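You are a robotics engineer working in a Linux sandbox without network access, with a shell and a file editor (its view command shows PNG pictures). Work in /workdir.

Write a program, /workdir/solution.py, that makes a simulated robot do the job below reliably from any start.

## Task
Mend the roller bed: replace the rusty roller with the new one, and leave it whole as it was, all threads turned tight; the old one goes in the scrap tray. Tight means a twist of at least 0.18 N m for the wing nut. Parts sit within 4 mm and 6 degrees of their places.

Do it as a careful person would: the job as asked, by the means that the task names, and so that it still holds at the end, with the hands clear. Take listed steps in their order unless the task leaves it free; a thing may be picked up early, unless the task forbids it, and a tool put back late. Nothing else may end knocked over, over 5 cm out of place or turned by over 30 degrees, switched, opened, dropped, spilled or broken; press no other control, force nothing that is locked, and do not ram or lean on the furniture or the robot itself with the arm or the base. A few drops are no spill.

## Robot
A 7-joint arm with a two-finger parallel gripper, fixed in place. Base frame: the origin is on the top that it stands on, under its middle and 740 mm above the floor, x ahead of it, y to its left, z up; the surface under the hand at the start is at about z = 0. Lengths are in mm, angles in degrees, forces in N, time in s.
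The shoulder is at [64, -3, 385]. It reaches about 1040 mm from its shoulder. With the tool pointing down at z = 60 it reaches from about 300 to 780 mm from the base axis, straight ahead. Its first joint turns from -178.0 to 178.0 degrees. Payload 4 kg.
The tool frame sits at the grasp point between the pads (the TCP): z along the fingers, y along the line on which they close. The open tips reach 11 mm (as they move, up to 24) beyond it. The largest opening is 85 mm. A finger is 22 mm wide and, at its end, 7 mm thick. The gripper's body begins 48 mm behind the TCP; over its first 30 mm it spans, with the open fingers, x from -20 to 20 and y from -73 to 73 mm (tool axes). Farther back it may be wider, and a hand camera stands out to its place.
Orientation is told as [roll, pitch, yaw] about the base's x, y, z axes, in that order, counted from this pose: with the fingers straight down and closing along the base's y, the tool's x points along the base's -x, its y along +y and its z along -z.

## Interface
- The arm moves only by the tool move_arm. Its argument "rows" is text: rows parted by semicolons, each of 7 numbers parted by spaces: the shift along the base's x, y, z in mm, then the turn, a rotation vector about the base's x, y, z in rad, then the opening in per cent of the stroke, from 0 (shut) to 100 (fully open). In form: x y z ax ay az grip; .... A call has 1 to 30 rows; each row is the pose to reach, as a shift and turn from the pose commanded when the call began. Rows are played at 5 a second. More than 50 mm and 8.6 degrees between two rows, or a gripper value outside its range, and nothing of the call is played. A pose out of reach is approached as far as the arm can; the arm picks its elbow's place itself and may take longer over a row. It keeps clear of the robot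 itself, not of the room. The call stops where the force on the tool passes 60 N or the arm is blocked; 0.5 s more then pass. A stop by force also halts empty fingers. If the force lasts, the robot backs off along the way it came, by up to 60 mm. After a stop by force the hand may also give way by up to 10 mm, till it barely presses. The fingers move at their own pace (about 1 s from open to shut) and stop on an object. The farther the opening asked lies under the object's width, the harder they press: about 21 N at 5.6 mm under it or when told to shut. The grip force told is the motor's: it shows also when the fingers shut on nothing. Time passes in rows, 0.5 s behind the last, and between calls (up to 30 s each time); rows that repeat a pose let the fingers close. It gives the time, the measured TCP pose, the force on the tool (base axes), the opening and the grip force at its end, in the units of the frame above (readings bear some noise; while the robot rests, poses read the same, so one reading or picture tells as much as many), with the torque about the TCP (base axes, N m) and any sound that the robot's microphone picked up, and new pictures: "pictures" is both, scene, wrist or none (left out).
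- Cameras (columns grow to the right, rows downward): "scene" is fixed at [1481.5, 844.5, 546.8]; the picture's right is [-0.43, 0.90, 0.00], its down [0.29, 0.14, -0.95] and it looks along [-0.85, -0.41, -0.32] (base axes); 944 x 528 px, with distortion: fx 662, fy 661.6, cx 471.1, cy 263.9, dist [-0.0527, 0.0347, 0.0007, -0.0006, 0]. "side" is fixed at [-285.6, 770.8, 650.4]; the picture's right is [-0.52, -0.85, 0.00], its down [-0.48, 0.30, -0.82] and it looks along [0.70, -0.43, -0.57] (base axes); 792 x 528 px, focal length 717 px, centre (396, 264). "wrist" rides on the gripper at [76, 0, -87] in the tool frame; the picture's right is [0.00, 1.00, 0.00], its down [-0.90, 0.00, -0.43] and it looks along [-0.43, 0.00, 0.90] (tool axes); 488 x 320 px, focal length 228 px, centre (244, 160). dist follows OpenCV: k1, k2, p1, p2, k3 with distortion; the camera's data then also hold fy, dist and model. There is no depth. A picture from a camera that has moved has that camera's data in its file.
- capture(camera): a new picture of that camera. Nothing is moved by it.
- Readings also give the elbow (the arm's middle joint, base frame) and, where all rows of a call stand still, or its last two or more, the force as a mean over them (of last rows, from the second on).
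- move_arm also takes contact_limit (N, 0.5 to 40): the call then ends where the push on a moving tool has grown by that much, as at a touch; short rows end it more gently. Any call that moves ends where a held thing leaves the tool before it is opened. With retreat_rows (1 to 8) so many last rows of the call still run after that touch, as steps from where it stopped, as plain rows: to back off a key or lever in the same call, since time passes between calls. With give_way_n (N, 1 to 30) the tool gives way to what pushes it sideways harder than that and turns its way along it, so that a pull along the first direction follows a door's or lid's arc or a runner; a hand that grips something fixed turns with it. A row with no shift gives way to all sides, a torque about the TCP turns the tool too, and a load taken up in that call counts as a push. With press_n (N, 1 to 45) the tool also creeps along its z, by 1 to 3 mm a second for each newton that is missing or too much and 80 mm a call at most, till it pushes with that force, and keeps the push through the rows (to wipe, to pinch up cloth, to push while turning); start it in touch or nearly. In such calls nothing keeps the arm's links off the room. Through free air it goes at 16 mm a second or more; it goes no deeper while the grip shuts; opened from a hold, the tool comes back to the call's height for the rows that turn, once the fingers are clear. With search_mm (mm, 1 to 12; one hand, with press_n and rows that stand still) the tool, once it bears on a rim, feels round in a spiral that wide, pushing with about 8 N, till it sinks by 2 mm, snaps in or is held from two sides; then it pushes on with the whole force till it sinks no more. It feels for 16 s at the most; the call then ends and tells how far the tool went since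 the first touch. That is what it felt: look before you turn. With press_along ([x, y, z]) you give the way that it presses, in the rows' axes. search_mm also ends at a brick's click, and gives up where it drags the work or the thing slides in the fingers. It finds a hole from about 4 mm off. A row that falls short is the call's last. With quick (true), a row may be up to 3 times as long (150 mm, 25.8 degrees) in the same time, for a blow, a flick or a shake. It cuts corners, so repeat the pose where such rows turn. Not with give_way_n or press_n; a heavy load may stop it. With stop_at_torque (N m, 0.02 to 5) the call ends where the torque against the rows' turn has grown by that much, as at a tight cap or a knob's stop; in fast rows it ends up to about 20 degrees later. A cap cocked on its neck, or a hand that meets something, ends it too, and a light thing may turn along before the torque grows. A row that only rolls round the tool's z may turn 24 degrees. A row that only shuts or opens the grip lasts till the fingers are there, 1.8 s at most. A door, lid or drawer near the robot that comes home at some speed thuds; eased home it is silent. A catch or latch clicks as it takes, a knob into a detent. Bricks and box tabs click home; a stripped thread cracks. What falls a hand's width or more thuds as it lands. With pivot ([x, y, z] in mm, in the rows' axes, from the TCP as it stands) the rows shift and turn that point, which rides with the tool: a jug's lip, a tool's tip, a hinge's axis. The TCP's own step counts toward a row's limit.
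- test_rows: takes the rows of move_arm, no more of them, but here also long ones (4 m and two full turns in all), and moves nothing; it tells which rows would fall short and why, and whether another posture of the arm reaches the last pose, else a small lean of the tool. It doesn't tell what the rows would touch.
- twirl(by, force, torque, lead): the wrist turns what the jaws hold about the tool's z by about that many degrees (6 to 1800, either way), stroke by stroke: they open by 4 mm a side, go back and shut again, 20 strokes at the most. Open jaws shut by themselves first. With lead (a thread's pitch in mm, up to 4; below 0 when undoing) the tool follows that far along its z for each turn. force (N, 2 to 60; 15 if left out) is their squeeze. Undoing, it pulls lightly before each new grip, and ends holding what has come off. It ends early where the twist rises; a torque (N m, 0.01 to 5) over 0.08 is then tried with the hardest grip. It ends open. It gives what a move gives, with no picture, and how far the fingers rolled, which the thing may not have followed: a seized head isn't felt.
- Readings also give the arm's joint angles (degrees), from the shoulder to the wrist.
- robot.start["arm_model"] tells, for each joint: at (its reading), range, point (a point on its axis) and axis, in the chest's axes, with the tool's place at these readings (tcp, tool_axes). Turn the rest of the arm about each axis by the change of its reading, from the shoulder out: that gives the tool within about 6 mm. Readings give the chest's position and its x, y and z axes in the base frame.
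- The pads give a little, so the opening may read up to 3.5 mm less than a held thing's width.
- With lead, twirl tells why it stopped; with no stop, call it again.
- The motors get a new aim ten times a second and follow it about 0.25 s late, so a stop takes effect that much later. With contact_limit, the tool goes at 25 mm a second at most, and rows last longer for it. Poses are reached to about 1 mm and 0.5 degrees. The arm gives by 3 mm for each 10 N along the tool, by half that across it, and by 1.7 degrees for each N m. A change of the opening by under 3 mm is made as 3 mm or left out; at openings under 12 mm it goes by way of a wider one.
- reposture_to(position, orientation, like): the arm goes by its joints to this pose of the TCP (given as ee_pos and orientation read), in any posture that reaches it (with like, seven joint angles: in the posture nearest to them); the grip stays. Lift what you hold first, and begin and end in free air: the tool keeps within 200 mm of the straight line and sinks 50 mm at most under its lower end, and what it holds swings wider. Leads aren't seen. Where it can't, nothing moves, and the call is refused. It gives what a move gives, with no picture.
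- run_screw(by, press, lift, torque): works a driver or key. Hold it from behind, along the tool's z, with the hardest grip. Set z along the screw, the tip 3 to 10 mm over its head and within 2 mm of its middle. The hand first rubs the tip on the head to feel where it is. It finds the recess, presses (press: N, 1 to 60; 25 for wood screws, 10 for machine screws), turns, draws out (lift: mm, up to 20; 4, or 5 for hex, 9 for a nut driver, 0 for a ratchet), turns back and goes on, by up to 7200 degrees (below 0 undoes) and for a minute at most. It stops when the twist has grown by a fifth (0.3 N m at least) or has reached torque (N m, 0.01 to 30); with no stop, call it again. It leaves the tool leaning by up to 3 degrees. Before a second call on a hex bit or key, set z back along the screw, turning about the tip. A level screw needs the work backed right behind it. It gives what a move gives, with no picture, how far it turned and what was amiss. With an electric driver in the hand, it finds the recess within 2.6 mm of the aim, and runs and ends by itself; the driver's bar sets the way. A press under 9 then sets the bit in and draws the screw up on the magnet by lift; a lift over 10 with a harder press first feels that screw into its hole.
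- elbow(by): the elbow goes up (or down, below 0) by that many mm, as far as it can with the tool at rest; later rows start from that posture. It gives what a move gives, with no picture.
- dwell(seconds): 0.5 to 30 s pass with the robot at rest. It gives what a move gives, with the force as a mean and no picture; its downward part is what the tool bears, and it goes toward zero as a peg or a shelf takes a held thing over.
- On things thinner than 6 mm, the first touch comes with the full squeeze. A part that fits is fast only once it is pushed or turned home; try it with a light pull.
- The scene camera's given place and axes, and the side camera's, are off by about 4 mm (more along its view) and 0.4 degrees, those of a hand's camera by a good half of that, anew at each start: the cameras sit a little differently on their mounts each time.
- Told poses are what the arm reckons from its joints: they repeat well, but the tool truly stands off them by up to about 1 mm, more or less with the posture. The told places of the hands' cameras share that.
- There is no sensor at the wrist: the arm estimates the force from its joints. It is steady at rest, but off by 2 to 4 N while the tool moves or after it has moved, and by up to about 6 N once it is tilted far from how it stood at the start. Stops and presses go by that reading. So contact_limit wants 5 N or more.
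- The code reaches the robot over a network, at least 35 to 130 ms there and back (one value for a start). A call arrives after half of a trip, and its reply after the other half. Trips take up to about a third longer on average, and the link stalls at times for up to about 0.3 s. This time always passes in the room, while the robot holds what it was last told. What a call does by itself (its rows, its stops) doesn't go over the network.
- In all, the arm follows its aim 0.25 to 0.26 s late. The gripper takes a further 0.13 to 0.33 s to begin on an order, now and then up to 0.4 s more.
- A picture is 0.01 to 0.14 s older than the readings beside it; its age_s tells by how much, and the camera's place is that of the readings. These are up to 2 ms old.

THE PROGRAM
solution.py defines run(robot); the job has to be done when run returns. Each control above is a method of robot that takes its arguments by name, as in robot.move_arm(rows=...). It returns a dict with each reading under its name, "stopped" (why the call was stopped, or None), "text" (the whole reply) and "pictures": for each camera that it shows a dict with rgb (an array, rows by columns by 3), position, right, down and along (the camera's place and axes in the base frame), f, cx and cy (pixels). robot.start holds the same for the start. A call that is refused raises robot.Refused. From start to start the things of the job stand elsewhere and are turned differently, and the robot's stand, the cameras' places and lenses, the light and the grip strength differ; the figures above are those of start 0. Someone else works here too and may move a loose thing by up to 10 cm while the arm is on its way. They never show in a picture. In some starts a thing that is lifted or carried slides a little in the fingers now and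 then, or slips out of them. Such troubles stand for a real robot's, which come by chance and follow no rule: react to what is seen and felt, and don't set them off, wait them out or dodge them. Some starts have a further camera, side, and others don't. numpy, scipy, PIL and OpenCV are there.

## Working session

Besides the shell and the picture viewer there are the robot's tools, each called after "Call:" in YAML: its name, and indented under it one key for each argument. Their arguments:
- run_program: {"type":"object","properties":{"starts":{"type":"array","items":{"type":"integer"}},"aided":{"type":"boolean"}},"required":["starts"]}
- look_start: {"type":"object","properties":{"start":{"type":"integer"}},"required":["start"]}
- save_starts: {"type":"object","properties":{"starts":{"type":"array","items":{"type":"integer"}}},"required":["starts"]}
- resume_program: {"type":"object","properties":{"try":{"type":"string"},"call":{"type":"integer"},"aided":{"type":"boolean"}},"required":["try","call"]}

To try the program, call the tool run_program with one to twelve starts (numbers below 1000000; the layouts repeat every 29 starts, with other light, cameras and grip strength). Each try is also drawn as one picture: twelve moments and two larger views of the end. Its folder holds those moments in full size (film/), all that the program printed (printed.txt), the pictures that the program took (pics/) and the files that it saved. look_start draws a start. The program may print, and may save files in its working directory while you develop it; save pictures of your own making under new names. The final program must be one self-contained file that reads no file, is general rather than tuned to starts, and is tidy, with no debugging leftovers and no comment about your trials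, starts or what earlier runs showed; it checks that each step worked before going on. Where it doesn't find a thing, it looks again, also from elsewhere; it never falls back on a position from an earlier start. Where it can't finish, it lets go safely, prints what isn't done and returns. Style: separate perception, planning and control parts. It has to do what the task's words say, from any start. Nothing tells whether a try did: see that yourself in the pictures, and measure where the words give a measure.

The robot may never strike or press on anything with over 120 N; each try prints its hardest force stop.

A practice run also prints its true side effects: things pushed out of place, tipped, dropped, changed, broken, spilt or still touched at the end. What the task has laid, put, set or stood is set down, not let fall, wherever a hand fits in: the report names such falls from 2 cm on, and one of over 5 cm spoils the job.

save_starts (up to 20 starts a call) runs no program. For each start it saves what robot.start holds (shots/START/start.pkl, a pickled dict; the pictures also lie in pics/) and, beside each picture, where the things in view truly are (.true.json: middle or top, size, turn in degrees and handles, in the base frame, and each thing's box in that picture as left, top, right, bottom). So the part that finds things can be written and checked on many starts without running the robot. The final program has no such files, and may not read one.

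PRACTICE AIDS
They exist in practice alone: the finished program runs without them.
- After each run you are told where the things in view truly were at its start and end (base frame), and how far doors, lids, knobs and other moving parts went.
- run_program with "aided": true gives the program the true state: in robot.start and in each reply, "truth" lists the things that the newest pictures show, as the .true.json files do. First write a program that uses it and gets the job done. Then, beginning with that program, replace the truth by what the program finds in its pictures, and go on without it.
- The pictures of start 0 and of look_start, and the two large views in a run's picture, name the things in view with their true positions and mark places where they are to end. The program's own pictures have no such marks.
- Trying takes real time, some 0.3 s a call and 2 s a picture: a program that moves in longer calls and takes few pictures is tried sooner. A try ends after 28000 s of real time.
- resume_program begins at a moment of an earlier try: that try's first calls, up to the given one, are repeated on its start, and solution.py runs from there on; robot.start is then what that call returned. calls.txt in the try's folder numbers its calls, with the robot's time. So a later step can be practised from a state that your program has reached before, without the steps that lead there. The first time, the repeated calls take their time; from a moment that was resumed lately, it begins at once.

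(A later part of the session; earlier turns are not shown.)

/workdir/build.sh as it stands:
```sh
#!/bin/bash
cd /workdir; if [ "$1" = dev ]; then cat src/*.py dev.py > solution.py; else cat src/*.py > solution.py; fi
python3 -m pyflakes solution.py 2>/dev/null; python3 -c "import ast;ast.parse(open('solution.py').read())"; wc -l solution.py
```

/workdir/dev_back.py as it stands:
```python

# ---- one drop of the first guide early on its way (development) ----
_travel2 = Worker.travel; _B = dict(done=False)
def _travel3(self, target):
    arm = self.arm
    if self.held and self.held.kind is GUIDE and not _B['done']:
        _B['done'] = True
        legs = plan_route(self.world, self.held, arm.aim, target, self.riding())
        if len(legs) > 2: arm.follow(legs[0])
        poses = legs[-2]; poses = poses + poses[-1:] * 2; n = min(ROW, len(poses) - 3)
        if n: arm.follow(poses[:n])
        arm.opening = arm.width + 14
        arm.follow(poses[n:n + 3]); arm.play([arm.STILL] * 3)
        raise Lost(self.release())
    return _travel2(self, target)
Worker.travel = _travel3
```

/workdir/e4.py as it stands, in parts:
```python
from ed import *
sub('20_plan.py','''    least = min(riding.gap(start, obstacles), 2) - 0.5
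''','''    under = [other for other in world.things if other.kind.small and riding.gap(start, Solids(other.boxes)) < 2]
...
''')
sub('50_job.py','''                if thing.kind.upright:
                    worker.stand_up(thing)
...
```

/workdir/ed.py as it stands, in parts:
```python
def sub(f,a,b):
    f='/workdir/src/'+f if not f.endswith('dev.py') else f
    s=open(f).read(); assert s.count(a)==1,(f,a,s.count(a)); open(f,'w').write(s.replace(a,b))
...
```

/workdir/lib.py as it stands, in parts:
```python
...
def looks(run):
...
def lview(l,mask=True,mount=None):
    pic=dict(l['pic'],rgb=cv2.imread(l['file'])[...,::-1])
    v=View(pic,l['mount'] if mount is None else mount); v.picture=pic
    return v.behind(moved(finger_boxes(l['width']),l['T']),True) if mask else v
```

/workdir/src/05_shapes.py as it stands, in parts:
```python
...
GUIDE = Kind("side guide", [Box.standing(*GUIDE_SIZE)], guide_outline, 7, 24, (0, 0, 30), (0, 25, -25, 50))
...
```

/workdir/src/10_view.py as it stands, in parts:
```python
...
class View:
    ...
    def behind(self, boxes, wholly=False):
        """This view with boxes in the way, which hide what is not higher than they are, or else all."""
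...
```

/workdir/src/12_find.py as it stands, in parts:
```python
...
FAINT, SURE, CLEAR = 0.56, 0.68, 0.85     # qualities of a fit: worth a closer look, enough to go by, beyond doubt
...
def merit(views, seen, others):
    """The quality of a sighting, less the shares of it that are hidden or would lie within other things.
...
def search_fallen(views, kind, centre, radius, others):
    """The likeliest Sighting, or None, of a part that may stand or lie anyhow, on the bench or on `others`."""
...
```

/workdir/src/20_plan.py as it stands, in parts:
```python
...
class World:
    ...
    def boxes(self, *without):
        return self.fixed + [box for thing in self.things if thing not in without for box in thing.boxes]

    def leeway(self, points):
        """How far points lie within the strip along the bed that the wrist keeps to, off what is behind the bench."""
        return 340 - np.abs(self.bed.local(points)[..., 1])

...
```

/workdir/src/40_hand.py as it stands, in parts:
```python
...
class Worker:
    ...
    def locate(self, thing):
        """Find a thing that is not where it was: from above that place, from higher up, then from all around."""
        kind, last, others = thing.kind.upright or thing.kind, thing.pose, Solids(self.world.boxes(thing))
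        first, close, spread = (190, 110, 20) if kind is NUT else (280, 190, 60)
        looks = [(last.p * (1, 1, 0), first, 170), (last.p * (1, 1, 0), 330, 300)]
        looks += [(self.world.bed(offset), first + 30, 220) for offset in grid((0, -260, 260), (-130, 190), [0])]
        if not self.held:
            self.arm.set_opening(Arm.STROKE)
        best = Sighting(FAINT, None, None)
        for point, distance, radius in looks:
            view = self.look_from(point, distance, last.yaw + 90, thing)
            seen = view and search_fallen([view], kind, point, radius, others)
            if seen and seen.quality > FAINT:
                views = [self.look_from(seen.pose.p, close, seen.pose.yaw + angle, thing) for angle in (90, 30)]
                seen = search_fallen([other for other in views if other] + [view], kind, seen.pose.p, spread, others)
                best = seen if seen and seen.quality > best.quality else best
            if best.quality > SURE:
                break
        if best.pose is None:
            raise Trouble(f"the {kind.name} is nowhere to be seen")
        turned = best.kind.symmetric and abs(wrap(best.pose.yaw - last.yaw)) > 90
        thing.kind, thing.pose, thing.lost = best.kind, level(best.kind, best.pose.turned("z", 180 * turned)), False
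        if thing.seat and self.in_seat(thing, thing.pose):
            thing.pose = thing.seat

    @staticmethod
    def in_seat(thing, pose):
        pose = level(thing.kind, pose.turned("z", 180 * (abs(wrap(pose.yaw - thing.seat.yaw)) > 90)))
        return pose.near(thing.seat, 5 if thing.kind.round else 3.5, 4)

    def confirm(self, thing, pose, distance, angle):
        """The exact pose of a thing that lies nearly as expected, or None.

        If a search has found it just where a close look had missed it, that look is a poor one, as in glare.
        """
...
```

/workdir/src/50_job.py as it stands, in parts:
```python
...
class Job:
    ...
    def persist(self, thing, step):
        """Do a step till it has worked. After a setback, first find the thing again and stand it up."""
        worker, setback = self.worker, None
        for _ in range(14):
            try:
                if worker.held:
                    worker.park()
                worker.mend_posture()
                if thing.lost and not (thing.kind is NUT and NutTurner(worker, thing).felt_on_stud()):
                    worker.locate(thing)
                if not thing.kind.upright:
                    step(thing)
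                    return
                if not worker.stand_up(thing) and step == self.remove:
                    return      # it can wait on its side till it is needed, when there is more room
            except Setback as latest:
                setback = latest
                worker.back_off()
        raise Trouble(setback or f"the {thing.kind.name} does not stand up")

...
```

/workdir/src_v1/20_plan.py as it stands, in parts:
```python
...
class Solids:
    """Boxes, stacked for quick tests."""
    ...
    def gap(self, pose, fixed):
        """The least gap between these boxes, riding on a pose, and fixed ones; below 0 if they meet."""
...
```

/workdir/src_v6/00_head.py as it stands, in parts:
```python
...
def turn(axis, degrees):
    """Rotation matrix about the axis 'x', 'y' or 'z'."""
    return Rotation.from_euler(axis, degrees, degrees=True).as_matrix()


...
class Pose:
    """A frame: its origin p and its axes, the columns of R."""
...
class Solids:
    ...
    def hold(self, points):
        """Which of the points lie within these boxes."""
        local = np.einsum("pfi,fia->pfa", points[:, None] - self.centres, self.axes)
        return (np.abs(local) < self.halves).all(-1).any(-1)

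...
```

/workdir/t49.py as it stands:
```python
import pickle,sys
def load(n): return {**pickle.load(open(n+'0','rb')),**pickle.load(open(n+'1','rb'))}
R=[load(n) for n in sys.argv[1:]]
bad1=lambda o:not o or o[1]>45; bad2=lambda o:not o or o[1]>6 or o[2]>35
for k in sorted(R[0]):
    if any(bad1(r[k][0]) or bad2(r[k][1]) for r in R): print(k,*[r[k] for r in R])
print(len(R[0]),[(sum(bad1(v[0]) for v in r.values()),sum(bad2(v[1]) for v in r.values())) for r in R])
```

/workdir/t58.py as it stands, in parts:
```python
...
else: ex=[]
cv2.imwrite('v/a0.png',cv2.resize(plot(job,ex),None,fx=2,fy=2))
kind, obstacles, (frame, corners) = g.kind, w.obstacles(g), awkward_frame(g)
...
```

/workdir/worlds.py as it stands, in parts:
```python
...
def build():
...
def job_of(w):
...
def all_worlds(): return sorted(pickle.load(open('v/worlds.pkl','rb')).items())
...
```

```bash
cd /workdir && sed -n 1,12p runs/059_start200/log.txt | cut -c1-160; tail -12 runs/059_start200/log.txt | cut -c1-200; cat src/12_find.py; cat > t59.py <<'EOF'
from lib import *
import sys
L=looks(sys.argv[1]); ns=[n for n in sorted(L) if int(sys.argv[2])<=n<=int(sys.argv[3])]
ims=[]
for n in ns:
    im=cv2.imread(L[n]['file']); cv2.putText(im,str(n),(5,20),0,.7,(0,255,255),2); ims.append(im)
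while len(ims)%3: ims.append(np.zeros_like(ims[0]))
cv2.imwrite('v/a0.png',np.vstack([np.hstack(ims[i:i+3]) for i in range(0,len(ims),3)])); print(ns)
EOF
python3 t59.py 059_start200 225 280
```

```text
> survey  #0
  = [410.4 297.6   0.4][ 0.   0.  44.8] mount [-2.7  0.4  3.2  0.2  0.   0. ]
    wing nut [477.4 230.2 112.4][ 0.   0.  44.8] -> [474.4 161.6   0. ][  0.    0.  134.8]
    wing nut [343.5 365.  112.4][ 0.   0.  44.8] -> [362.4 529.6   0. ][ 0.   0.  74.8]
    side guide [477.4 230.2  54.4][ 0.   0.  44.8] -> [546.4 513.6   0. ][  0.    0.  112.3]
    side guide [343.5 365.   54.4][ 0.   0.  44.8] -> [378.4 609.6   0. ][  0.    0.  134.8]
    bridge [410.4 297.6  82.4][  0.    0.  134.8] -> [146.4 337.6   0. ][ 0.   0.  52.3]
    rusty roller [433.1 320.2  47.4][  0.    0.  134.8] -> None
    leaflet [171.2 448.    0.2][ 0.   0.  49.5] -> None
    scrap tray [652.2 588.5   0.6][  0.    0.  107.3] -> None
    new roller [275.6 419.4  17.9][ 0.   0.4 68.5] -> None
    roller rest [229.9 146.4  -0. ][  0.    0.  134.9] -> None
    still_there #215 True q0.00 [343.5 365.   54.4][ 0.   0.  44.8] ERR [ 0.5 -0.   0.4] yaw -0.2 tilt 0
    still_there #217 True q0.00 [343.5 365.   54.4][ 0.   0.  44.8] ERR [ 0.5 -0.   0.4] yaw -0.2 tilt 0
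    inspect #219 True q0.88 [ 0.2 -0.4 30.6][ 0.2  0.2 -0.1] ERR [-0.5  0.8  0. ] yaw -0.3 tilt 0
    > lift  #219
      inspect #221 True q0.97 [ 0.1 -0.6 30.2][ 0.2  0.1 -0.1] ERR [-0.   0.5  0.7] yaw -0.3 tilt 0
  > park  #221
    ! Lost('the side guide is not where it should be')
  ! Lost('the side guide is not where it should be')
> back_off  #224
> locate side guide #225
  ! Trouble('the side guide is nowhere to be seen')
> back_off  #278


# ======================================================================================
# Perception: the things of the job
# ======================================================================================

FAINT, SURE, CLEAR = 0.56, 0.68, 0.85     # qualities of a fit: worth a closer look, enough to go by, beyond doubt
MOUNT_SLACK = (2.5, 2.5, 2.5, 0.3, 0.3, 0.3)


def spot_bed(views):
    """Rough poses that the whole bed may have, the likeliest first, from its bridge and guides."""
    bridge = grid([-9, 9], np.linspace(-80, 80, 9), [BRIDGE_TOP - 4])
    beside = grid([-45, 45], np.linspace(-60, 60, 4), [BRIDGE_TOP + 12])
    along = np.r_[np.linspace(-142, -40, 5), np.linspace(40, 142, 5)]
    guides = grid(along, [-RAIL_Y, RAIL_Y], [GUIDE_TOP - 3])
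    outside = np.r_[grid(along, [-RAIL_Y - 30, RAIL_Y + 30], [GUIDE_TOP]),
                    grid([-170, 170], [-RAIL_Y, RAIL_Y], [GUIDE_TOP])]

    def score(view, poses):
        def share(name, points):
            return colour_share([view], name, placed(poses, points))
        return (share("yellow", bridge) + share("white", guides)
                - 0.3 * share("yellow", beside) - 0.5 * share("white", outside)) / 2

    found = []
    for view in views:
        for blob in blobs(view.colour("yellow") > 0.5, 60)[:4]:
            centre = view.on_plane(blob, BRIDGE_TOP - 5).mean(0)
            if 200 < np.hypot(*centre[:2]) < 1000:
                poses = with_yaws(disc(centre, 60, 12), np.arange(0, 180, 5))
                start = poses[np.argmax(score(view, poses))]
                found.append(climb(lambda p: score(view, p), start, (6, 6, 2.5), 4))
    found.sort(key=lambda f: -f[1])
    return [Pose.flat(*pose) for pose, quality in found if quality > 0.45]


def find_bed(view):
    """The bed's pose in one view from above, or None."""
    for rough in spot_bed([view]):
        pose, quality = fit_edges([view], bed_outline, rough, (10, 10, 3, 0, 0, 5), spans=(8, 6, 4, 2))
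        if quality > 0.5:
            return pose.at_height(0)
    return None


def calibrate(views, bed):
    """The bed's exact pose and the hand camera's mount, from views of the bed from several sides."""
    bed, quality = fit_edges(views, bed_outline, bed, (5, 5, 1, 0, 0, 2), mount_slack=MOUNT_SLACK)
    if quality < 0.55:
        raise Trouble("the bed does not look as it should")
    return bed, views[0].mount


def find_rusty_slot(views, bed):
    """Where along the bed the rusty roller lies."""
    tops = np.array([grid(x + np.array([-8, 0, 8]), np.linspace(-60, 60, 9), [SLOT_Z + 17]) for x in SLOTS_X])
    rust = colour_share(views, "rust", bed(tops))
    if rust.max() < 0.3:
        raise Trouble("no roller of the bed looks rusty")
    return SLOTS_X[int(np.argmax(rust))]


def find_wings(view, seat):
    """The way in which the wings of a nut on its stud point: their upper rims show as lines of steel."""
    yaws, contrast = np.arange(0.0, 180.0, 3.0), 0.0
    rims = grid(np.r_[np.linspace(-17, -10, 5), np.linspace(10, 17, 5)], [0], [seat.p[2]])
    rims[:, 2] += np.interp(np.abs(rims[:, 0]), (HUB_RADIUS, 13.8), (HUB_TOP, NUT_SIZE[2]))
    lines = [placed(with_yaws(seat.p[None], yaws), rims + (0, across, 0)) for across in (-3.5, 0, 3.5)]
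    for image in (view.tone("steel"), -view.tone("yellow")):
        left, middle, right = (view.sample(image, points) for points in lines)
        contrast += np.clip(middle - np.maximum(left, right), 0, 0.2).mean(1)
    return float(yaws[np.argmax(contrast)])


@dataclass
class Sighting:
    """How a thing may lie, and how well the pictures bear that out."""
    quality: float
    kind: Kind
    pose: Pose


def lying_slack(kind):
    """How far off a thing that lies somewhere may be from a first guess."""
    return (8, 8, 6, 0, 2, 5) if kind.round else (8, 8, 0.5, 0, 0, 8)


def sightings(views, kind, centre, radius, rest=Pose(), slack=None, count=4):
    """How a thing may lie within a radius of a point, the likeliest first."""
    guesses = spot(views[:3], kind, disc(centre, radius, 1.25 * kind.grain), rest.raised(kind.lying_z), count)
    fits = [fit_edges(views, kind.outline, guess, slack or lying_slack(kind), (10, 6, 4, 2) if slack else (6, 4, 2))
            for guess in guesses]
    return sorted((Sighting(quality, kind, pose) for pose, quality in fits), key=lambda seen: -seen.quality)


def search(views, kind, centre, radius, least=SURE):
    """The pose of a thing that stands on the bench within a radius of a point, or None."""
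    return next((seen.pose for seen in sightings(views, kind, centre, radius) if seen.quality > least), None)


def merit(views, seen, others):
    """The quality of a sighting, less the shares of it that are hidden or would lie within other things.

    It is 0 for the wrong colour (steel has none of its own) and for a nut in mid-air.
    """
    groups = seen.kind.outline(np.array([0.0, 0.0, 1e5]))
    points = seen.pose(np.concatenate([edges.points - 3 * edges.outs for edges in groups]))
    if groups[0].tone in ("white", "yellow", "rust"):
        shares = np.concatenate([view.sample(view.colour(groups[0].tone), points)[view.sees(points)] for view in views])
        if shares.sum() < 0.2 * len(shares):
            return 0.0
    beneath = seen.pose(grid([-8, 0, 8], [-8, 0, 8], [-6, -12]))
    if seen.kind.small and seen.pose.p[2] > 10 and not others.hold(beneath).any():
        return 0.0
    hidden = 1 - max(view.sees(points).mean() for view in views)
    within = others.hold(seen.pose(seen.kind.core)).mean()
    return seen.quality - 0.3 * hidden - within if within < 0.12 else 0.0


def search_fallen(views, kind, centre, radius, others):
    """The likeliest Sighting, or None, of a part that may stand or lie anyhow, on the bench or on `others`."""
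    if kind is NUT:
        rests, slack = [Pose((0, 0, z)) for z in (8, RAIL_TOP, GUIDE_TOP, BRIDGE_TOP)], (8, 8, 5, 0, 0, 8)
    else:
        rests = [Pose((0, 0, z)) for z in (0, 30, 60, GUIDE_TOP)]
        rests += [Pose((0, 0, z), turn("y", way * pitch))
                  for z, pitch in ((25, 11), (45, 22), (65, 11)) for way in (-1, 1)]
        slack = (10, 10, 15, 0 if kind.round else 6, 10, 8)
    best, most = None, 0.0
    for raised, guesses in enumerate([[()], [(rest, slack, 2) for rest in rests]]):
        for way, guess in itertools.product([kind] + TOPPLED.get(kind, []), guesses):
            for seen in sightings(views, way, centre, radius, *guess):
                value = merit(views, seen, others) - 0.06 * raised - 0.06 * (way is not kind and kind is not NUT)
                if value > most:
                    best, most = seen, value
        if most > CLEAR:
            break
    if best and not kind.round and best.pose.p[2] < 4 and best.pose.tilt < 8:
        level_pose = Pose.flat(*best.pose.p[:2], best.pose.yaw)
        best.pose = fit_edges(views, best.kind.outline, level_pose, lying_slack(kind))[0]
    return best


def propped(kind, pose):
    """Whether a part lies aslant on other things. It may then be rolled further than its outline shows."""
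    return not kind.round and pose.tilt > 6


def recheck(views, kind, pose):
    """The exact pose of a thing that should lie about here, or None if it is seen not to."""
    seen, quality = fit_edges(views, kind.outline, pose, lying_slack(kind), fewest=1)
    if quality > 0.6:
        return seen
    return pose if quality < 0 or (quality > 0.25 and (kind.small or propped(kind, pose))) else None


def find_in_hand(view, tool, kind, hold):
    """The pose of a held thing in the tool's frame, where it may have slid from `hold`; None if unclear.

    A nut is too small to show its height or tilt, so only its place and turn are fitted.
    """
    if kind is NUT:
        slack, starts = (3, 0.5, 0, 0, 0, 10), [hold.turned("z", wrap(hold.yaw, 180) + yaw) for yaw in (0, -22, 22)]
    else:
        slack = (5, 0.5, 3, 0, 4, 0.7)
        slides = itertools.product((0, -8, 8, -16, 16, -25, 25, -35, 35), (0, -5, 5, -10, 10), (0, 6))
        starts = [Pose((along, 0, down), turn("y", tilt)) @ hold for tilt, along, down in slides]
    best, most = None, SURE
    for start in starts:
        pose, quality = fit_edges([view], kind.outline, tool @ start, slack)
        if quality > most:
            best, most = tool.inverse() @ pose, quality
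        if most > CLEAR:
            break
    return best


class Bench:
    """A map of the bench top around the bed: how far it reaches and where it was seen bare."""

    CELL, REACH = 4.0, 560.0

    def __init__(self, views, bed):
        self.corner = bed.p[:2] - self.REACH
        offsets = np.arange(0, 2 * self.REACH, self.CELL)
        points = grid(self.corner[0] + offsets, self.corner[1] + offsets, [0]).reshape(len(offsets), -1, 3)
        points = points.transpose(1, 0, 2)
        bare = np.zeros(points.shape[:2], bool)
        guides = bed(grid([-110, -80, -50, 50, 80, 110], [-RAIL_Y, RAIL_Y], [GUIDE_TOP]))
        for view in views:
            if view.sees(guides).sum() >= 3:
                white = np.median(view.sample(view.rgb, guides[view.sees(guides)]), 0)
                red, green, blue = np.moveaxis(view.sample(cv2.blur(view.rgb, (3, 3)), points) / white + 0.01, -1, 0)
                warmth = np.log(red / blue)
                brown = (warmth > 0.14) & (warmth < 0.65) & (red > green) & (red > 0.08) & (red < 0.7)
                bare |= view.sees(points) & brown
        self.bare = ndimage.binary_closing(ndimage.binary_opening(bare, iterations=2), iterations=2)
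        patches = blobs(self.bare, 300)
        if not patches:
            raise Trouble("no free bench is in sight")
        self.top = np.zeros(bare.shape, np.uint8)
        cv2.fillConvexPoly(self.top, cv2.convexHull(np.concatenate(patches).astype(np.int32)), 1)
        self.edge = self.distance_map(self.top)

    def cells(self, points):
        return (points[..., :2] - self.corner) / self.CELL

    def at(self, values, points):
        """What a map holds under points."""
        return read(values.astype(np.float32), self.cells(points))

    def distance_map(self, inside):
        """For each cell, how far it lies within a region."""
        return (ndimage.distance_transform_edt(np.pad(inside, 1))[1:-1, 1:-1] - 0.5) * self.CELL

    def room_map(self, boxes):
        """For each cell, how far it lies from the boxes, seen from above."""
        free = np.ones(self.top.shape, np.uint8)
        for box in boxes:
            cv2.fillConvexPoly(free, cv2.convexHull(np.round(self.cells(box.points())).astype(np.int32)), 0)
        return self.distance_map(free)
[229, 232, 234, 237, 240, 242, 245, 248, 250, 253, 256, 258, 261, 264, 266, 269, 271, 273, 276, 278]
```

View /workdir/v/a0.png

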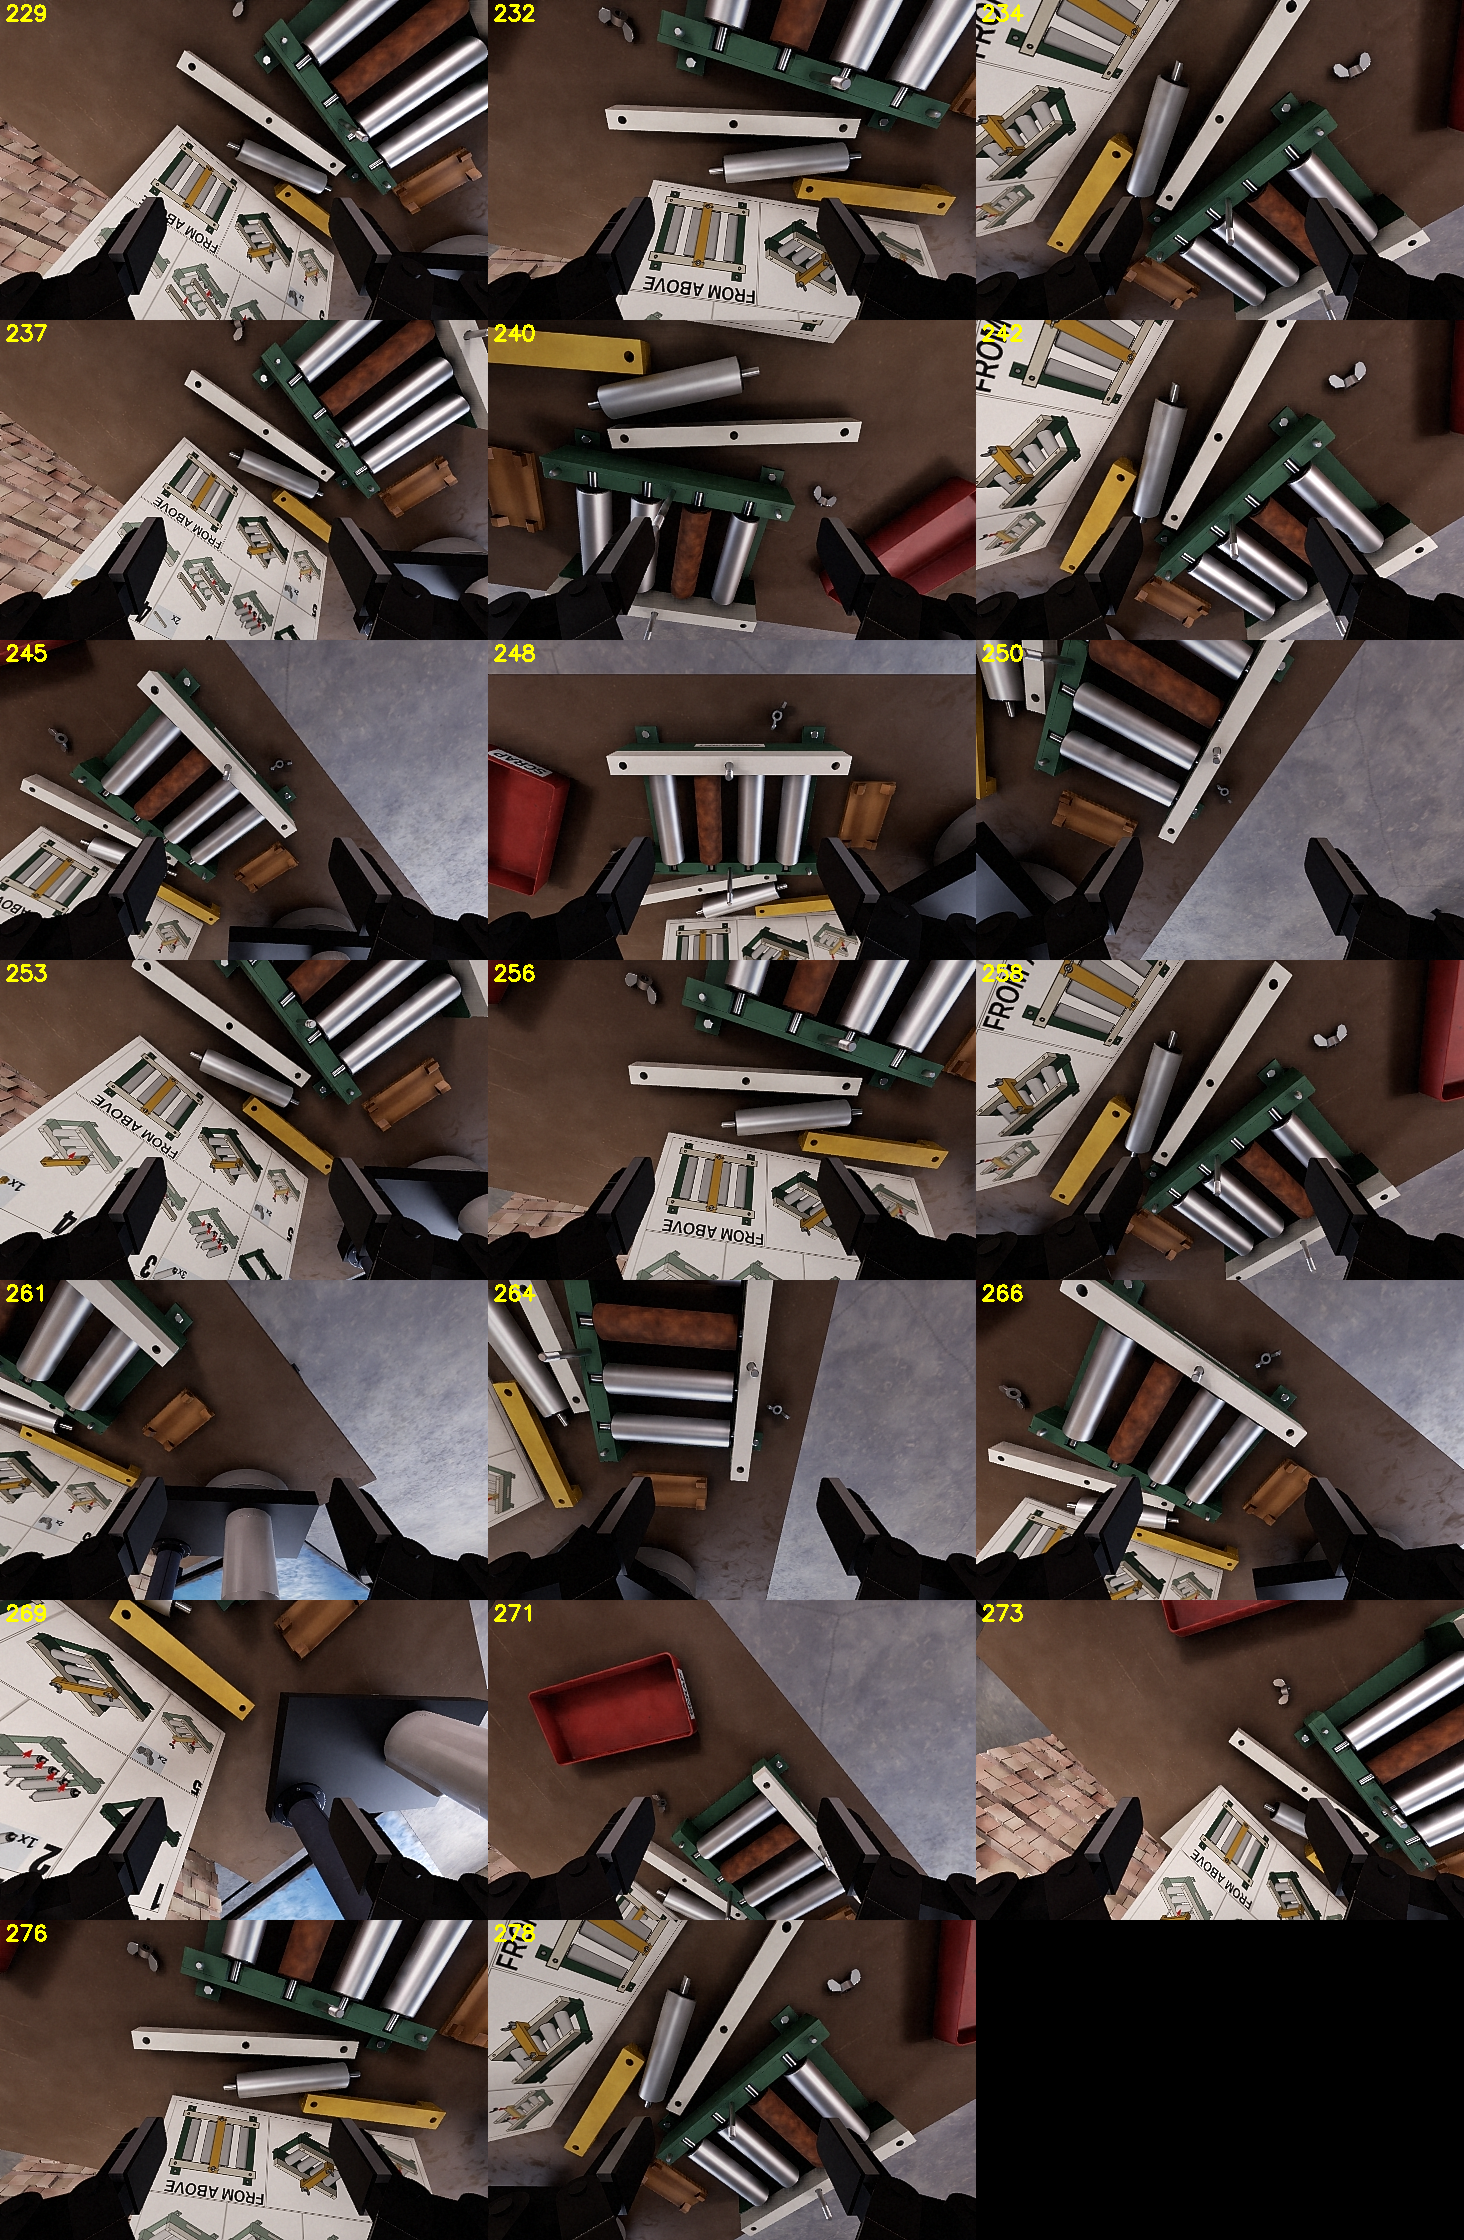

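```bash
cd /workdir && grep -n "search_fallen\|merit(" src/*.py dev*.py t48.py t49.py | cut -c1-170; sed -n 1,20p src/00_head.py; sed -n 166,191p src/00_head.py; cat dev.py
```

```text
src/12_find.py:102:def merit(views, seen, others):
src/12_find.py:121:def search_fallen(views, kind, centre, radius, others):
src/12_find.py:134:                value = merit(views, seen, others) - 0.06 * raised - 0.06 * (way is not kind and kind is not NUT)
src/40_hand.py:106:            seen = view and search_fallen([view], kind, point, radius, others)
src/40_hand.py:109:                seen = search_fallen([other for other in views if other] + [view], kind, seen.pose.p, spread, others)
t48.py:1:"""regression of search_fallen over logged locates: python3 t48.py out.pkl part"""
t48.py:41:            sg=search_fallen(vs,k,c,r,others)
"""Mend the roller bed: swap the rusty roller for the new one and rebuild the bed.

Perception finds the things in the pictures, planning chooses grips, parking places
and paths, control moves the arm, and the job strings the steps together.
Lengths are in mm, angles in degrees, and everything is in the robot's base frame
unless it is said to be in a thing's own frame.
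"""
import copy
import functools
import heapq
import itertools
from dataclasses import dataclass

import cv2
import numpy as np
from scipy import ndimage
from scipy.spatial.transform import Rotation


class Trouble(Exception):
def moved(boxes, pose):
    return [Box(box.low, box.high, pose @ box.frame) for box in boxes]


class Solids:
    """Boxes, stacked for quick tests."""

    def __init__(self, boxes):
        self.centres = np.array([box.frame((box.low + box.high) / 2) for box in boxes])
        self.axes = np.array([box.frame.R for box in boxes])
        self.halves = np.array([(box.high - box.low) / 2 for box in boxes])

    def hold(self, points):
        """Which of the points lie within these boxes."""
        local = np.einsum("pfi,fia->pfa", points[:, None] - self.centres, self.axes)
        return (np.abs(local) < self.halves).all(-1).any(-1)

    def gap(self, pose, fixed):
        """The least gap between these boxes, riding on a pose, and fixed ones; below 0 if they meet."""
        axes = pose.R @ self.axes
        apart = fixed.centres - pose(self.centres)[:, None]
        cosines = np.abs(axes.transpose(0, 2, 1)[:, None] @ fixed.axes)
        own = np.abs(apart @ axes) - self.halves[:, None] - np.einsum("mfab,fb->mfa", cosines, fixed.halves)
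        other = (np.abs(np.einsum("mfi,fib->mfb", apart, fixed.axes)) - fixed.halves
                 - np.einsum("mfab,ma->mfb", cosines, self.halves))
        return float(np.maximum(own.max(-1), other.max(-1)).min())


# ---- development logging ----
import time as _time, pickle as _pickle, traceback as _tb
np.set_printoptions(precision=1, suppress=True, linewidth=220)
_L = open('log.txt', 'w'); _C = open('all.txt', 'w'); _S = dict(depth=0, n=0, job=None, looks=[], ev=[])
def _log(*a): print('  ' * _S['depth'] + ' '.join(str(x) for x in a), file=_L, flush=True)
def _p(p):
    if p is None or p is False: return str(p)
    return '%s%s' % (p.p, Rotation.from_matrix(p.R).as_euler('xyz', degrees=True))
def _h(h): return 'None' if h is None else '%s%s' % (h.p, Rotation.from_matrix(TOOL_DOWN.T @ turn('z', 180) @ h.R).as_rotvec(degrees=True))
_note = Arm.note
def _note2(self, r):
    _note(self, r); _S['n'] += 1
    print('#%d t%.1f' % (_S['n'] - 1, r['t']), _p(self.pose), 'aim', _p(getattr(self, 'aim', None)), 'F', r['force'], 'T', r['wrist_torque'], 'w', self.width, np.array(r['joint angles']).round(), (r['stopped'] or '')[:60], file=_C, flush=True)
    if _S['n'] > 1 and (r['stopped'] or r.get('sounds') or r.get('sound')):
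        _log('#%d t%.0f' % (_S['n'] - 1, r['t']), self.pose.p, 'F', r['force'], 'Tz', self.twist, 'w', self.width, (r['stopped'] or '')[:110], r.get('sounds') or r.get('sound') or '')
Arm.note = _note2
_play = Arm.play
def _play2(self, *a, **k):
    r = _play(self, *a, **k)
    if not r and not self.reading['stopped']: _log('SHORT #%d' % (_S['n'] - 1), _p(self.pose), self.reading['text'][:420].replace('\n', ' | '))
    return r
Arm.play = _play2
_look = Arm.look
def _look2(self):
    v = _look(self); w = _S['job'].worker
    _S['looks'].append(dict(n=_S['n'] - 1, pic={k: x for k, x in self.reading['pictures']['wrist'].items() if k != 'rgb'}, mount=self.mount, tool=(self.pose.p, self.pose.R), width=self.width,
        truth=self.reading.get('truth'), held=w.held and w.held.kind.name, hold=w.held and (w.hold.p, w.hold.R)))
    return v
Arm.look = _look2
def _true(kind, pose):
    T = _S['job'].arm.reading.get('truth') or []
    name = {'bridge': 'gauge bridge'}.get(kind.name, kind.name)
    if kind.upright: kind, pose = kind.upright, pose @ kind.standing
    T = [t for t in T if t['name'] == name]
    if not T or pose is None: return ''
    c = pose((0, 0, 0 if kind.round else kind.boxes[0].high[2] / 2))
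    t = min(T, key=lambda t: np.linalg.norm(c - t['centre']))
    return 'ERR %s yaw %.1f tilt %s' % (c - t['centre'], wrap(pose.yaw - t['yaw'] - (0 if kind in (NUT, GUIDE) else 90), 180), t['tilt'])
def _wrap(cls, name, show=None):
    f = getattr(cls, name)
    def g(self, *a, **k):
        th = [x for x in a if isinstance(x, Thing)]
        _log('>', name, th[0].kind.name if th else '', '#%d' % (_S['n'] - 1)); _S['depth'] += 1
        if name in ('locate', 'stand_up', 'get_free'): _S['ev'].append('%s %s #%d' % (name, th[0].kind.name, _S['n'] - 1))
        if name == 'back_off': _S['ev'].append('back #%d' % (_S['n'] - 1))
        _S['q'] = 0
        try:
            r = f(self, *a, **k)
            if show: _log('=', show(self, r, *a))
            return r
        except Exception as e:
            _log('!', repr(e)); raise
        finally: _S['depth'] -= 1
    setattr(cls, name, g)
def _after(cls, name, show):
    f = getattr(cls, name)
    def g(self, *a, **k):
        _S['q'] = 0; r = f(self, *a, **k); _log(name, '#%d' % (_S['n'] - 1), show(self, r, *a)); return r
    setattr(cls, name, g)
_fit = fit_edges
def fit_edges(*a, **k):
    r = _fit(*a, **k); _S['q'] = max(r[1], _S.get('q', 0)); return r
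_after(Worker, 'inspect', lambda s, r: '%s q%.2f %s %s' % (r, _S['q'], _h(s.hold), _true(s.held.kind, s.arm.pose @ s.hold)))
_after(Worker, 'still_there', lambda s, r, t, g, d: '%s q%.2f %s %s' % (r, _S['q'], _p(g.pose), _true(t.kind, g.pose)))
_wrap(Worker, 'see_again', lambda s, r, t: 'q%.2f %s %s' % (_S['q'], t.seat and _p(t.seat.inverse() @ r), _true(t.kind, r)))
_after(NutTurner, 'rises', lambda s, r: '%s %s' % (r, s.arm.pose.p))
_after(NutTurner, 'grip', lambda s, r: '%s w%s' % (s.arm.pose.p - s.nut.seat.p, s.arm.width))
for _n in ('take', 'park', 'let_go', 'lift', 'stand_up', 'back_off', 'get_free'): _wrap(Worker, _n)
_unflip = Arm.reposture
def _unflip2(self, t):
    _S['ev'].append('REPOSTURE #%d' % (_S['n'] - 1)); _unflip(self, t)
Arm.reposture = _unflip2
_wrap(Worker, 'insert', lambda s, r, *a: r)
_wrap(Worker, 'locate', lambda s, r, t: '%s %s %s' % ('TOPPLED' if t.kind.upright else '', _p(t.pose), _true(t.kind, t.pose)))
for _n in ('undo', 'put_on', 'tighten', 'felt_on_stud', 'reach', 'bring'): _wrap(NutTurner, _n, lambda s, r: r)
for _n in ('remove', 'scrap', 'fit', 'fasten', 'lay_in_tray'): _wrap(Job, _n)
_wrap(Job, 'survey', lambda s, r: '%s mount %s\n' % (_p(s.world.bed), s.arm.mount) + '\n'.join('    %s %s -> %s' % (t.kind.name, _p(t.pose), _p(t.parking)) for t in s.world.things))
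_ch = Worker.check_hold
def _ch2(self):
    try: _ch(self)
    except Lost as e:
        _S['ev'].append('DROP %s #%d z%.0f' % (str(e)[4:16], _S['n'] - 1, self.arm.pose.p[2])); raise
Worker.check_hold = _ch2
def run(robot):
    _S['job'] = Job(robot)
    try: _S['job'].run()
    except Exception: print(_tb.format_exc()[-700:])
    print('; '.join(_S['ev']), 'calls', _S['n'], 't', _S['job'].arm.reading['t'])
    _pickle.dump(_S['looks'], open('looks.pkl', 'wb'))
```

```bash
cd /workdir && cat > e5.py <<'EOF'
from ed import *
sub('12_find.py','''def merit(views, seen, others):
    """The quality of a sighting, less the shares of it that are hidden or would lie within other things.

    It is 0 for the wrong colour (steel has none of its own) and for a nut in mid-air.
    """''','''def merit(views, seen, others, firm):
    """The quality of a sighting, less the shares of it that are hidden or would lie within other things.

    It is 0 for the wrong colour (steel has none of its own) and for a nut in mid-air.
    A thing that is seen clearly may have knocked aside all but the firm ones of the others.
    """''')
sub('12_find.py','''    within = others.hold(seen.pose(seen.kind.core)).mean()''','''    within = (firm if seen.quality > CLEAR else others).hold(seen.pose(seen.kind.core)).mean()''')
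sub('12_find.py','''def search_fallen(views, kind, centre, radius, others):''','''def search_fallen(views, kind, centre, radius, others, firm):''')
sub('12_find.py','''merit(views, seen, others) - 0.06''','''merit(views, seen, others, firm) - 0.06''')
sub('20_plan.py','''    def leeway(self, points):''','''    def knockable(self, thing):
        """The loose parts that a falling thing could knock aside and that cannot be mistaken for it."""
        return [other for other in self.things if other.kind.width and not other.seated and not thing.kind.small
                and other.kind.name != thing.kind.name and not (other.kind.round and thing.kind.round)]

    def leeway(self, points):''')
sub('40_hand.py','''        kind, last, others = thing.kind.upright or thing.kind, thing.pose, Solids(self.world.boxes(thing))
''','''        kind, last, world = thing.kind.upright or thing.kind, thing.pose, self.world
        around = Solids(world.boxes(thing)), Solids(world.boxes(thing, *world.knockable(thing)))
''')
sub('40_hand.py','''[(self.world.bed(offset), first + 30, 220)''','''[(world.bed(offset), first + 30, 220)''')
sub('40_hand.py','''kind, point, radius, others)''','''kind, point, radius, *around)''')
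sub('40_hand.py','''seen.pose.p, spread, others)''','''seen.pose.p, spread, *around)''')
sub('40_hand.py','''    @staticmethod
    def in_seat(''','''    def locate_displaced(self, thing):
        """Find the long parts whose place a fallen thing has taken. A nut is left till it is needed."""
        for other in self.world.knockable(thing):
            if not other.kind.small and Solids(thing.kind.boxes).gap(thing.pose, Solids(other.boxes)) < -4:
                self.locate(other)

    @staticmethod
    def in_seat(''')
sub('50_job.py','''                    worker.locate(thing)
                if not thing.kind.upright:''','''                    worker.locate(thing)
                    worker.locate_displaced(thing)
                if not thing.kind.upright:''')
EOF
PYTHONPATH=. python3 e5.py; cat t48.py; cat t49.py
```

```text
"""regression of search_fallen over logged locates: python3 t48.py out.pkl part"""
from lib import *
import worlds,re,sys
np.set_printoptions(precision=1,suppress=True,linewidth=200)
W=dict(worlds.all_worlds()); K={'wing nut':NUT,'side guide':GUIDE,'bridge':BRIDGE,'new roller':NEW_ROLLER,'rusty roller':RUSTY_ROLLER}
def cases():
    for f in sorted(glob.glob('runs/0[345]*/log.txt')):
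        s=open(f).read(); run=f.split('/')[1]; st=int(run.split('start')[1])
        if st not in W or run<'036' or not os.path.exists('runs/%s/looks.pkl'%run): continue
        for m in re.finditer(r'> locate ([a-z ]+) #(\d+)\n(?:\s*(?:SHORT|#).*\n)*\s*= (TOPPLED)? ?\[([^\]]*)\].*ERR.*tilt (\d+)\n.*#(\d+)',s):
            if m[1] in K: yield run,st,m[1],int(m[2]),int(m[6]),np.array(m[4].split(),float)
def centre(sg):
    kind,pose=sg.kind,sg.pose
    if kind.upright: kind,pose=kind.upright,pose@kind.standing
    return pose((0,0,0 if kind.round else kind.boxes[0].high[2]/2)),(0 if kind.round else pose.tilt)
def setup(run,st,name,a,b,p):
    L=looks(run); ns=[n for n in L if a<n<=b]
    if not ns: return
    job=worlds.job_of(W[st]); tn={'bridge':'gauge bridge'}.get(name,name)
    T=[t for n in ns for t in L[n]['truth'] or [] if 'centre' in t]; mine=[t for t in T if t['name']==tn]
    if not mine: return
    me=min(mine,key=lambda t:np.linalg.norm((p-t['centre'])[:2])); bx=list(job.world.fixed)+job.tray.boxes
    for th in job.world.things:
        if th.kind in (LEAFLET,REST): bx+=th.boxes
    seen=set()
    for t in T:
        k=K.get(t['name'].replace('gauge ','')); key=tuple(np.round(np.array(t['centre'])/10))
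        if k and key not in seen and np.linalg.norm(np.subtract(t['centre'],me['centre']))>8:
            seen.add(key); c=np.array(t['centre'],float)
            bx+=moved(k.boxes,Pose.flat(c[0],c[1],t['yaw']+(0 if k in (NUT,GUIDE) else 90),c[2]-(0 if k.round else k.boxes[0].high[2]/2)))
    V=[lview(L[n]).behind(bx) for n in ns][-3:]
    return V,Solids(bx),me
if __name__=='__main__':
    R={}
    for i,(run,st,name,a,b,p) in enumerate(cases()):
        if i%2!=int(sys.argv[2]): continue
        x=setup(run,st,name,a,b,p)
        if not x: continue
        V,others,me=x; k=K[name]; c=np.array(me['centre'])*(1,1,0); out=[]
        for vs,r in ((V[:1],60 if k is NUT else 130),(V[1:]+V[:1],20 if k is NUT else 60)):
            sg=search_fallen(vs,k,c,r,others)
            out.append(sg and (round(sg.quality,2),round(float(np.linalg.norm(centre(sg)[0]-me['centre'])),1),round(abs(centre(sg)[1]-(0 if k.round else me['tilt'])))))
        R[run,a,name,round(me['centre'][2])]=out
    pickle.dump(R,open(sys.argv[1]+sys.argv[2],'wb'))
import pickle,sys
def load(n): return {**pickle.load(open(n+'0','rb')),**pickle.load(open(n+'1','rb'))}
R=[load(n) for n in sys.argv[1:]]
bad1=lambda o:not o or o[1]>45; bad2=lambda o:not o or o[1]>6 or o[2]>35
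for k in sorted(R[0]):
    if any(bad1(r[k][0]) or bad2(r[k][1]) for r in R): print(k,*[r[k] for r in R])
print(len(R[0]),[(sum(bad1(v[0]) for v in r.values()),sum(bad2(v[1]) for v in r.values())) for r in R])
```

```bash
cd /workdir && cat > e6.py <<'EOF'
from ed import *
sub('40_hand.py','''        """Find the long parts whose place a fallen thing has taken. A nut is left till it is needed."""''',
'''        """Find the long parts whose place a fallen thing has taken. A nut, or what is hidden, waits till its turn."""''')
sub('40_hand.py','''                self.locate(other)
''','''                with contextlib.suppress(Trouble):
                    self.locate(other)
''')
sub('00_head.py','import copy\n','import contextlib\nimport copy\n')
EOF
PYTHONPATH=. python3 e6.py
sed -i 's/    seen=set()$/    seen=set(); firm=list(bx)/; s/^            bx+=moved(k.boxes,\(.*\))$/            nb=moved(k.boxes,\1); bx+=nb; firm+=nb if (name=="wing nut" or k is K[name] or c[2]>40 or (k.round and K[name].round)) else []/; s/return V,Solids(bx),me/return V,(Solids(bx),Solids(firm if sys.argv[3]=="1" else bx)),me/; s/search_fallen(vs,k,c,r,others)/search_fallen(vs,k,c,r,*others)/' t48.py
nproc; cat > t60.py <<'EOF'
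from worlds import *
import worlds
worlds.build()
W=dict(all_worlds()); job=job_of(W[200]); w=job.world
E=lambda p,r:Pose(np.array(p,float),Rotation.from_euler('xyz',r,degrees=True).as_matrix())
job.nuts[0].pose=E((474.4,161.6,0),(0,0,134.8)); job.nuts[1].pose=E((362.4,529.6,0),(0,0,74.8)); job.bridge.pose=E((146.4,337.6,0),(0,0,52.3))
g=job.guides[0]; g.pose=E((340,400,0),(0,0,50)); L=looks('059_start200')
around=Solids(w.boxes(g)),Solids(w.boxes(g,*w.knockable(g)))
V=[lview(L[n]).behind(w.boxes(g)) for n in (229,232,234)]
s=search_fallen(V[:1],GUIDE,g.pose.p,170,*around); print(s.quality,s.kind.upright,s.pose.p,s.pose.yaw)
s=search_fallen(V[1:]+V[:1],GUIDE,s.pose.p,60,*around); print(s.quality,s.kind.upright,s.pose.p,s.pose.yaw)
g.pose=s.pose
print([(o.kind.name,Solids(g.kind.boxes).gap(g.pose,Solids(o.boxes))) for o in w.knockable(g)])
EOF
python3 t60.py; (for p in 0 1; do timeout 550 python3 t48.py v/ra $p 0 & timeout 550 python3 t48.py v/rb $p 1 & done; wait); python3 t49.py v/ra v/rb
```

```text
2
1.0 None [330. 461.   0.] 58.81801454950314
0.9772727272727273 None [331. 461.   1.] 58.85753566324349
[('wing nut', 245.53418437546006), ('wing nut', -17.24390827623712), ('bridge', 53.76831576897787), ('new roller', -18.43197473944555)]Traceback (most recent call last):
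  File "/workdir/t49.py", line 3, in <module>
    R=[load(n) for n in sys.argv[1:]]
       ~~~~^^^
  File "/workdir/t49.py", line 2, in load
    def load(n): return {**pickle.load(open(n+'0','rb')),**pickle.load(open(n+'1','rb'))}
                                       ~~~~^^^^^^^^^^^^
FileNotFoundError: [Errno 2] No such file or directory: 'v/ra0'
```

```bash
cd /workdir && nohup sh -c 'python3 t48.py v/rb 0 1; python3 t48.py v/rb 1 1; python3 t48.py v/ra 0 0; python3 t48.py v/ra 1 0' > v/reg.log 2>&1 &
cd /workdir; ./build.sh dev; echo "ROW=4" >> solution.py; cat dev_back.py >> solution.py; python3 -c "import solution"; python3 -c "print([(s,s%29) for s in range(205,240)])"
```

```text
2508 solution.py
[(205, 2), (206, 3), (207, 4), (208, 5), (209, 6), (210, 7), (211, 8), (212, 9), (213, 10), (214, 11), (215, 12), (216, 13), (217, 14), (218, 15), (219, 16), (220, 17), (221, 18), (222, 19), (223, 20), (224, 21), (225, 22), (226, 23), (227, 24), (228, 25), (229, 26), (230, 27), (231, 28), (232, 0), (233, 1), (234, 2), (235, 3), (236, 4), (237, 5), (238, 6), (239, 7)]
```

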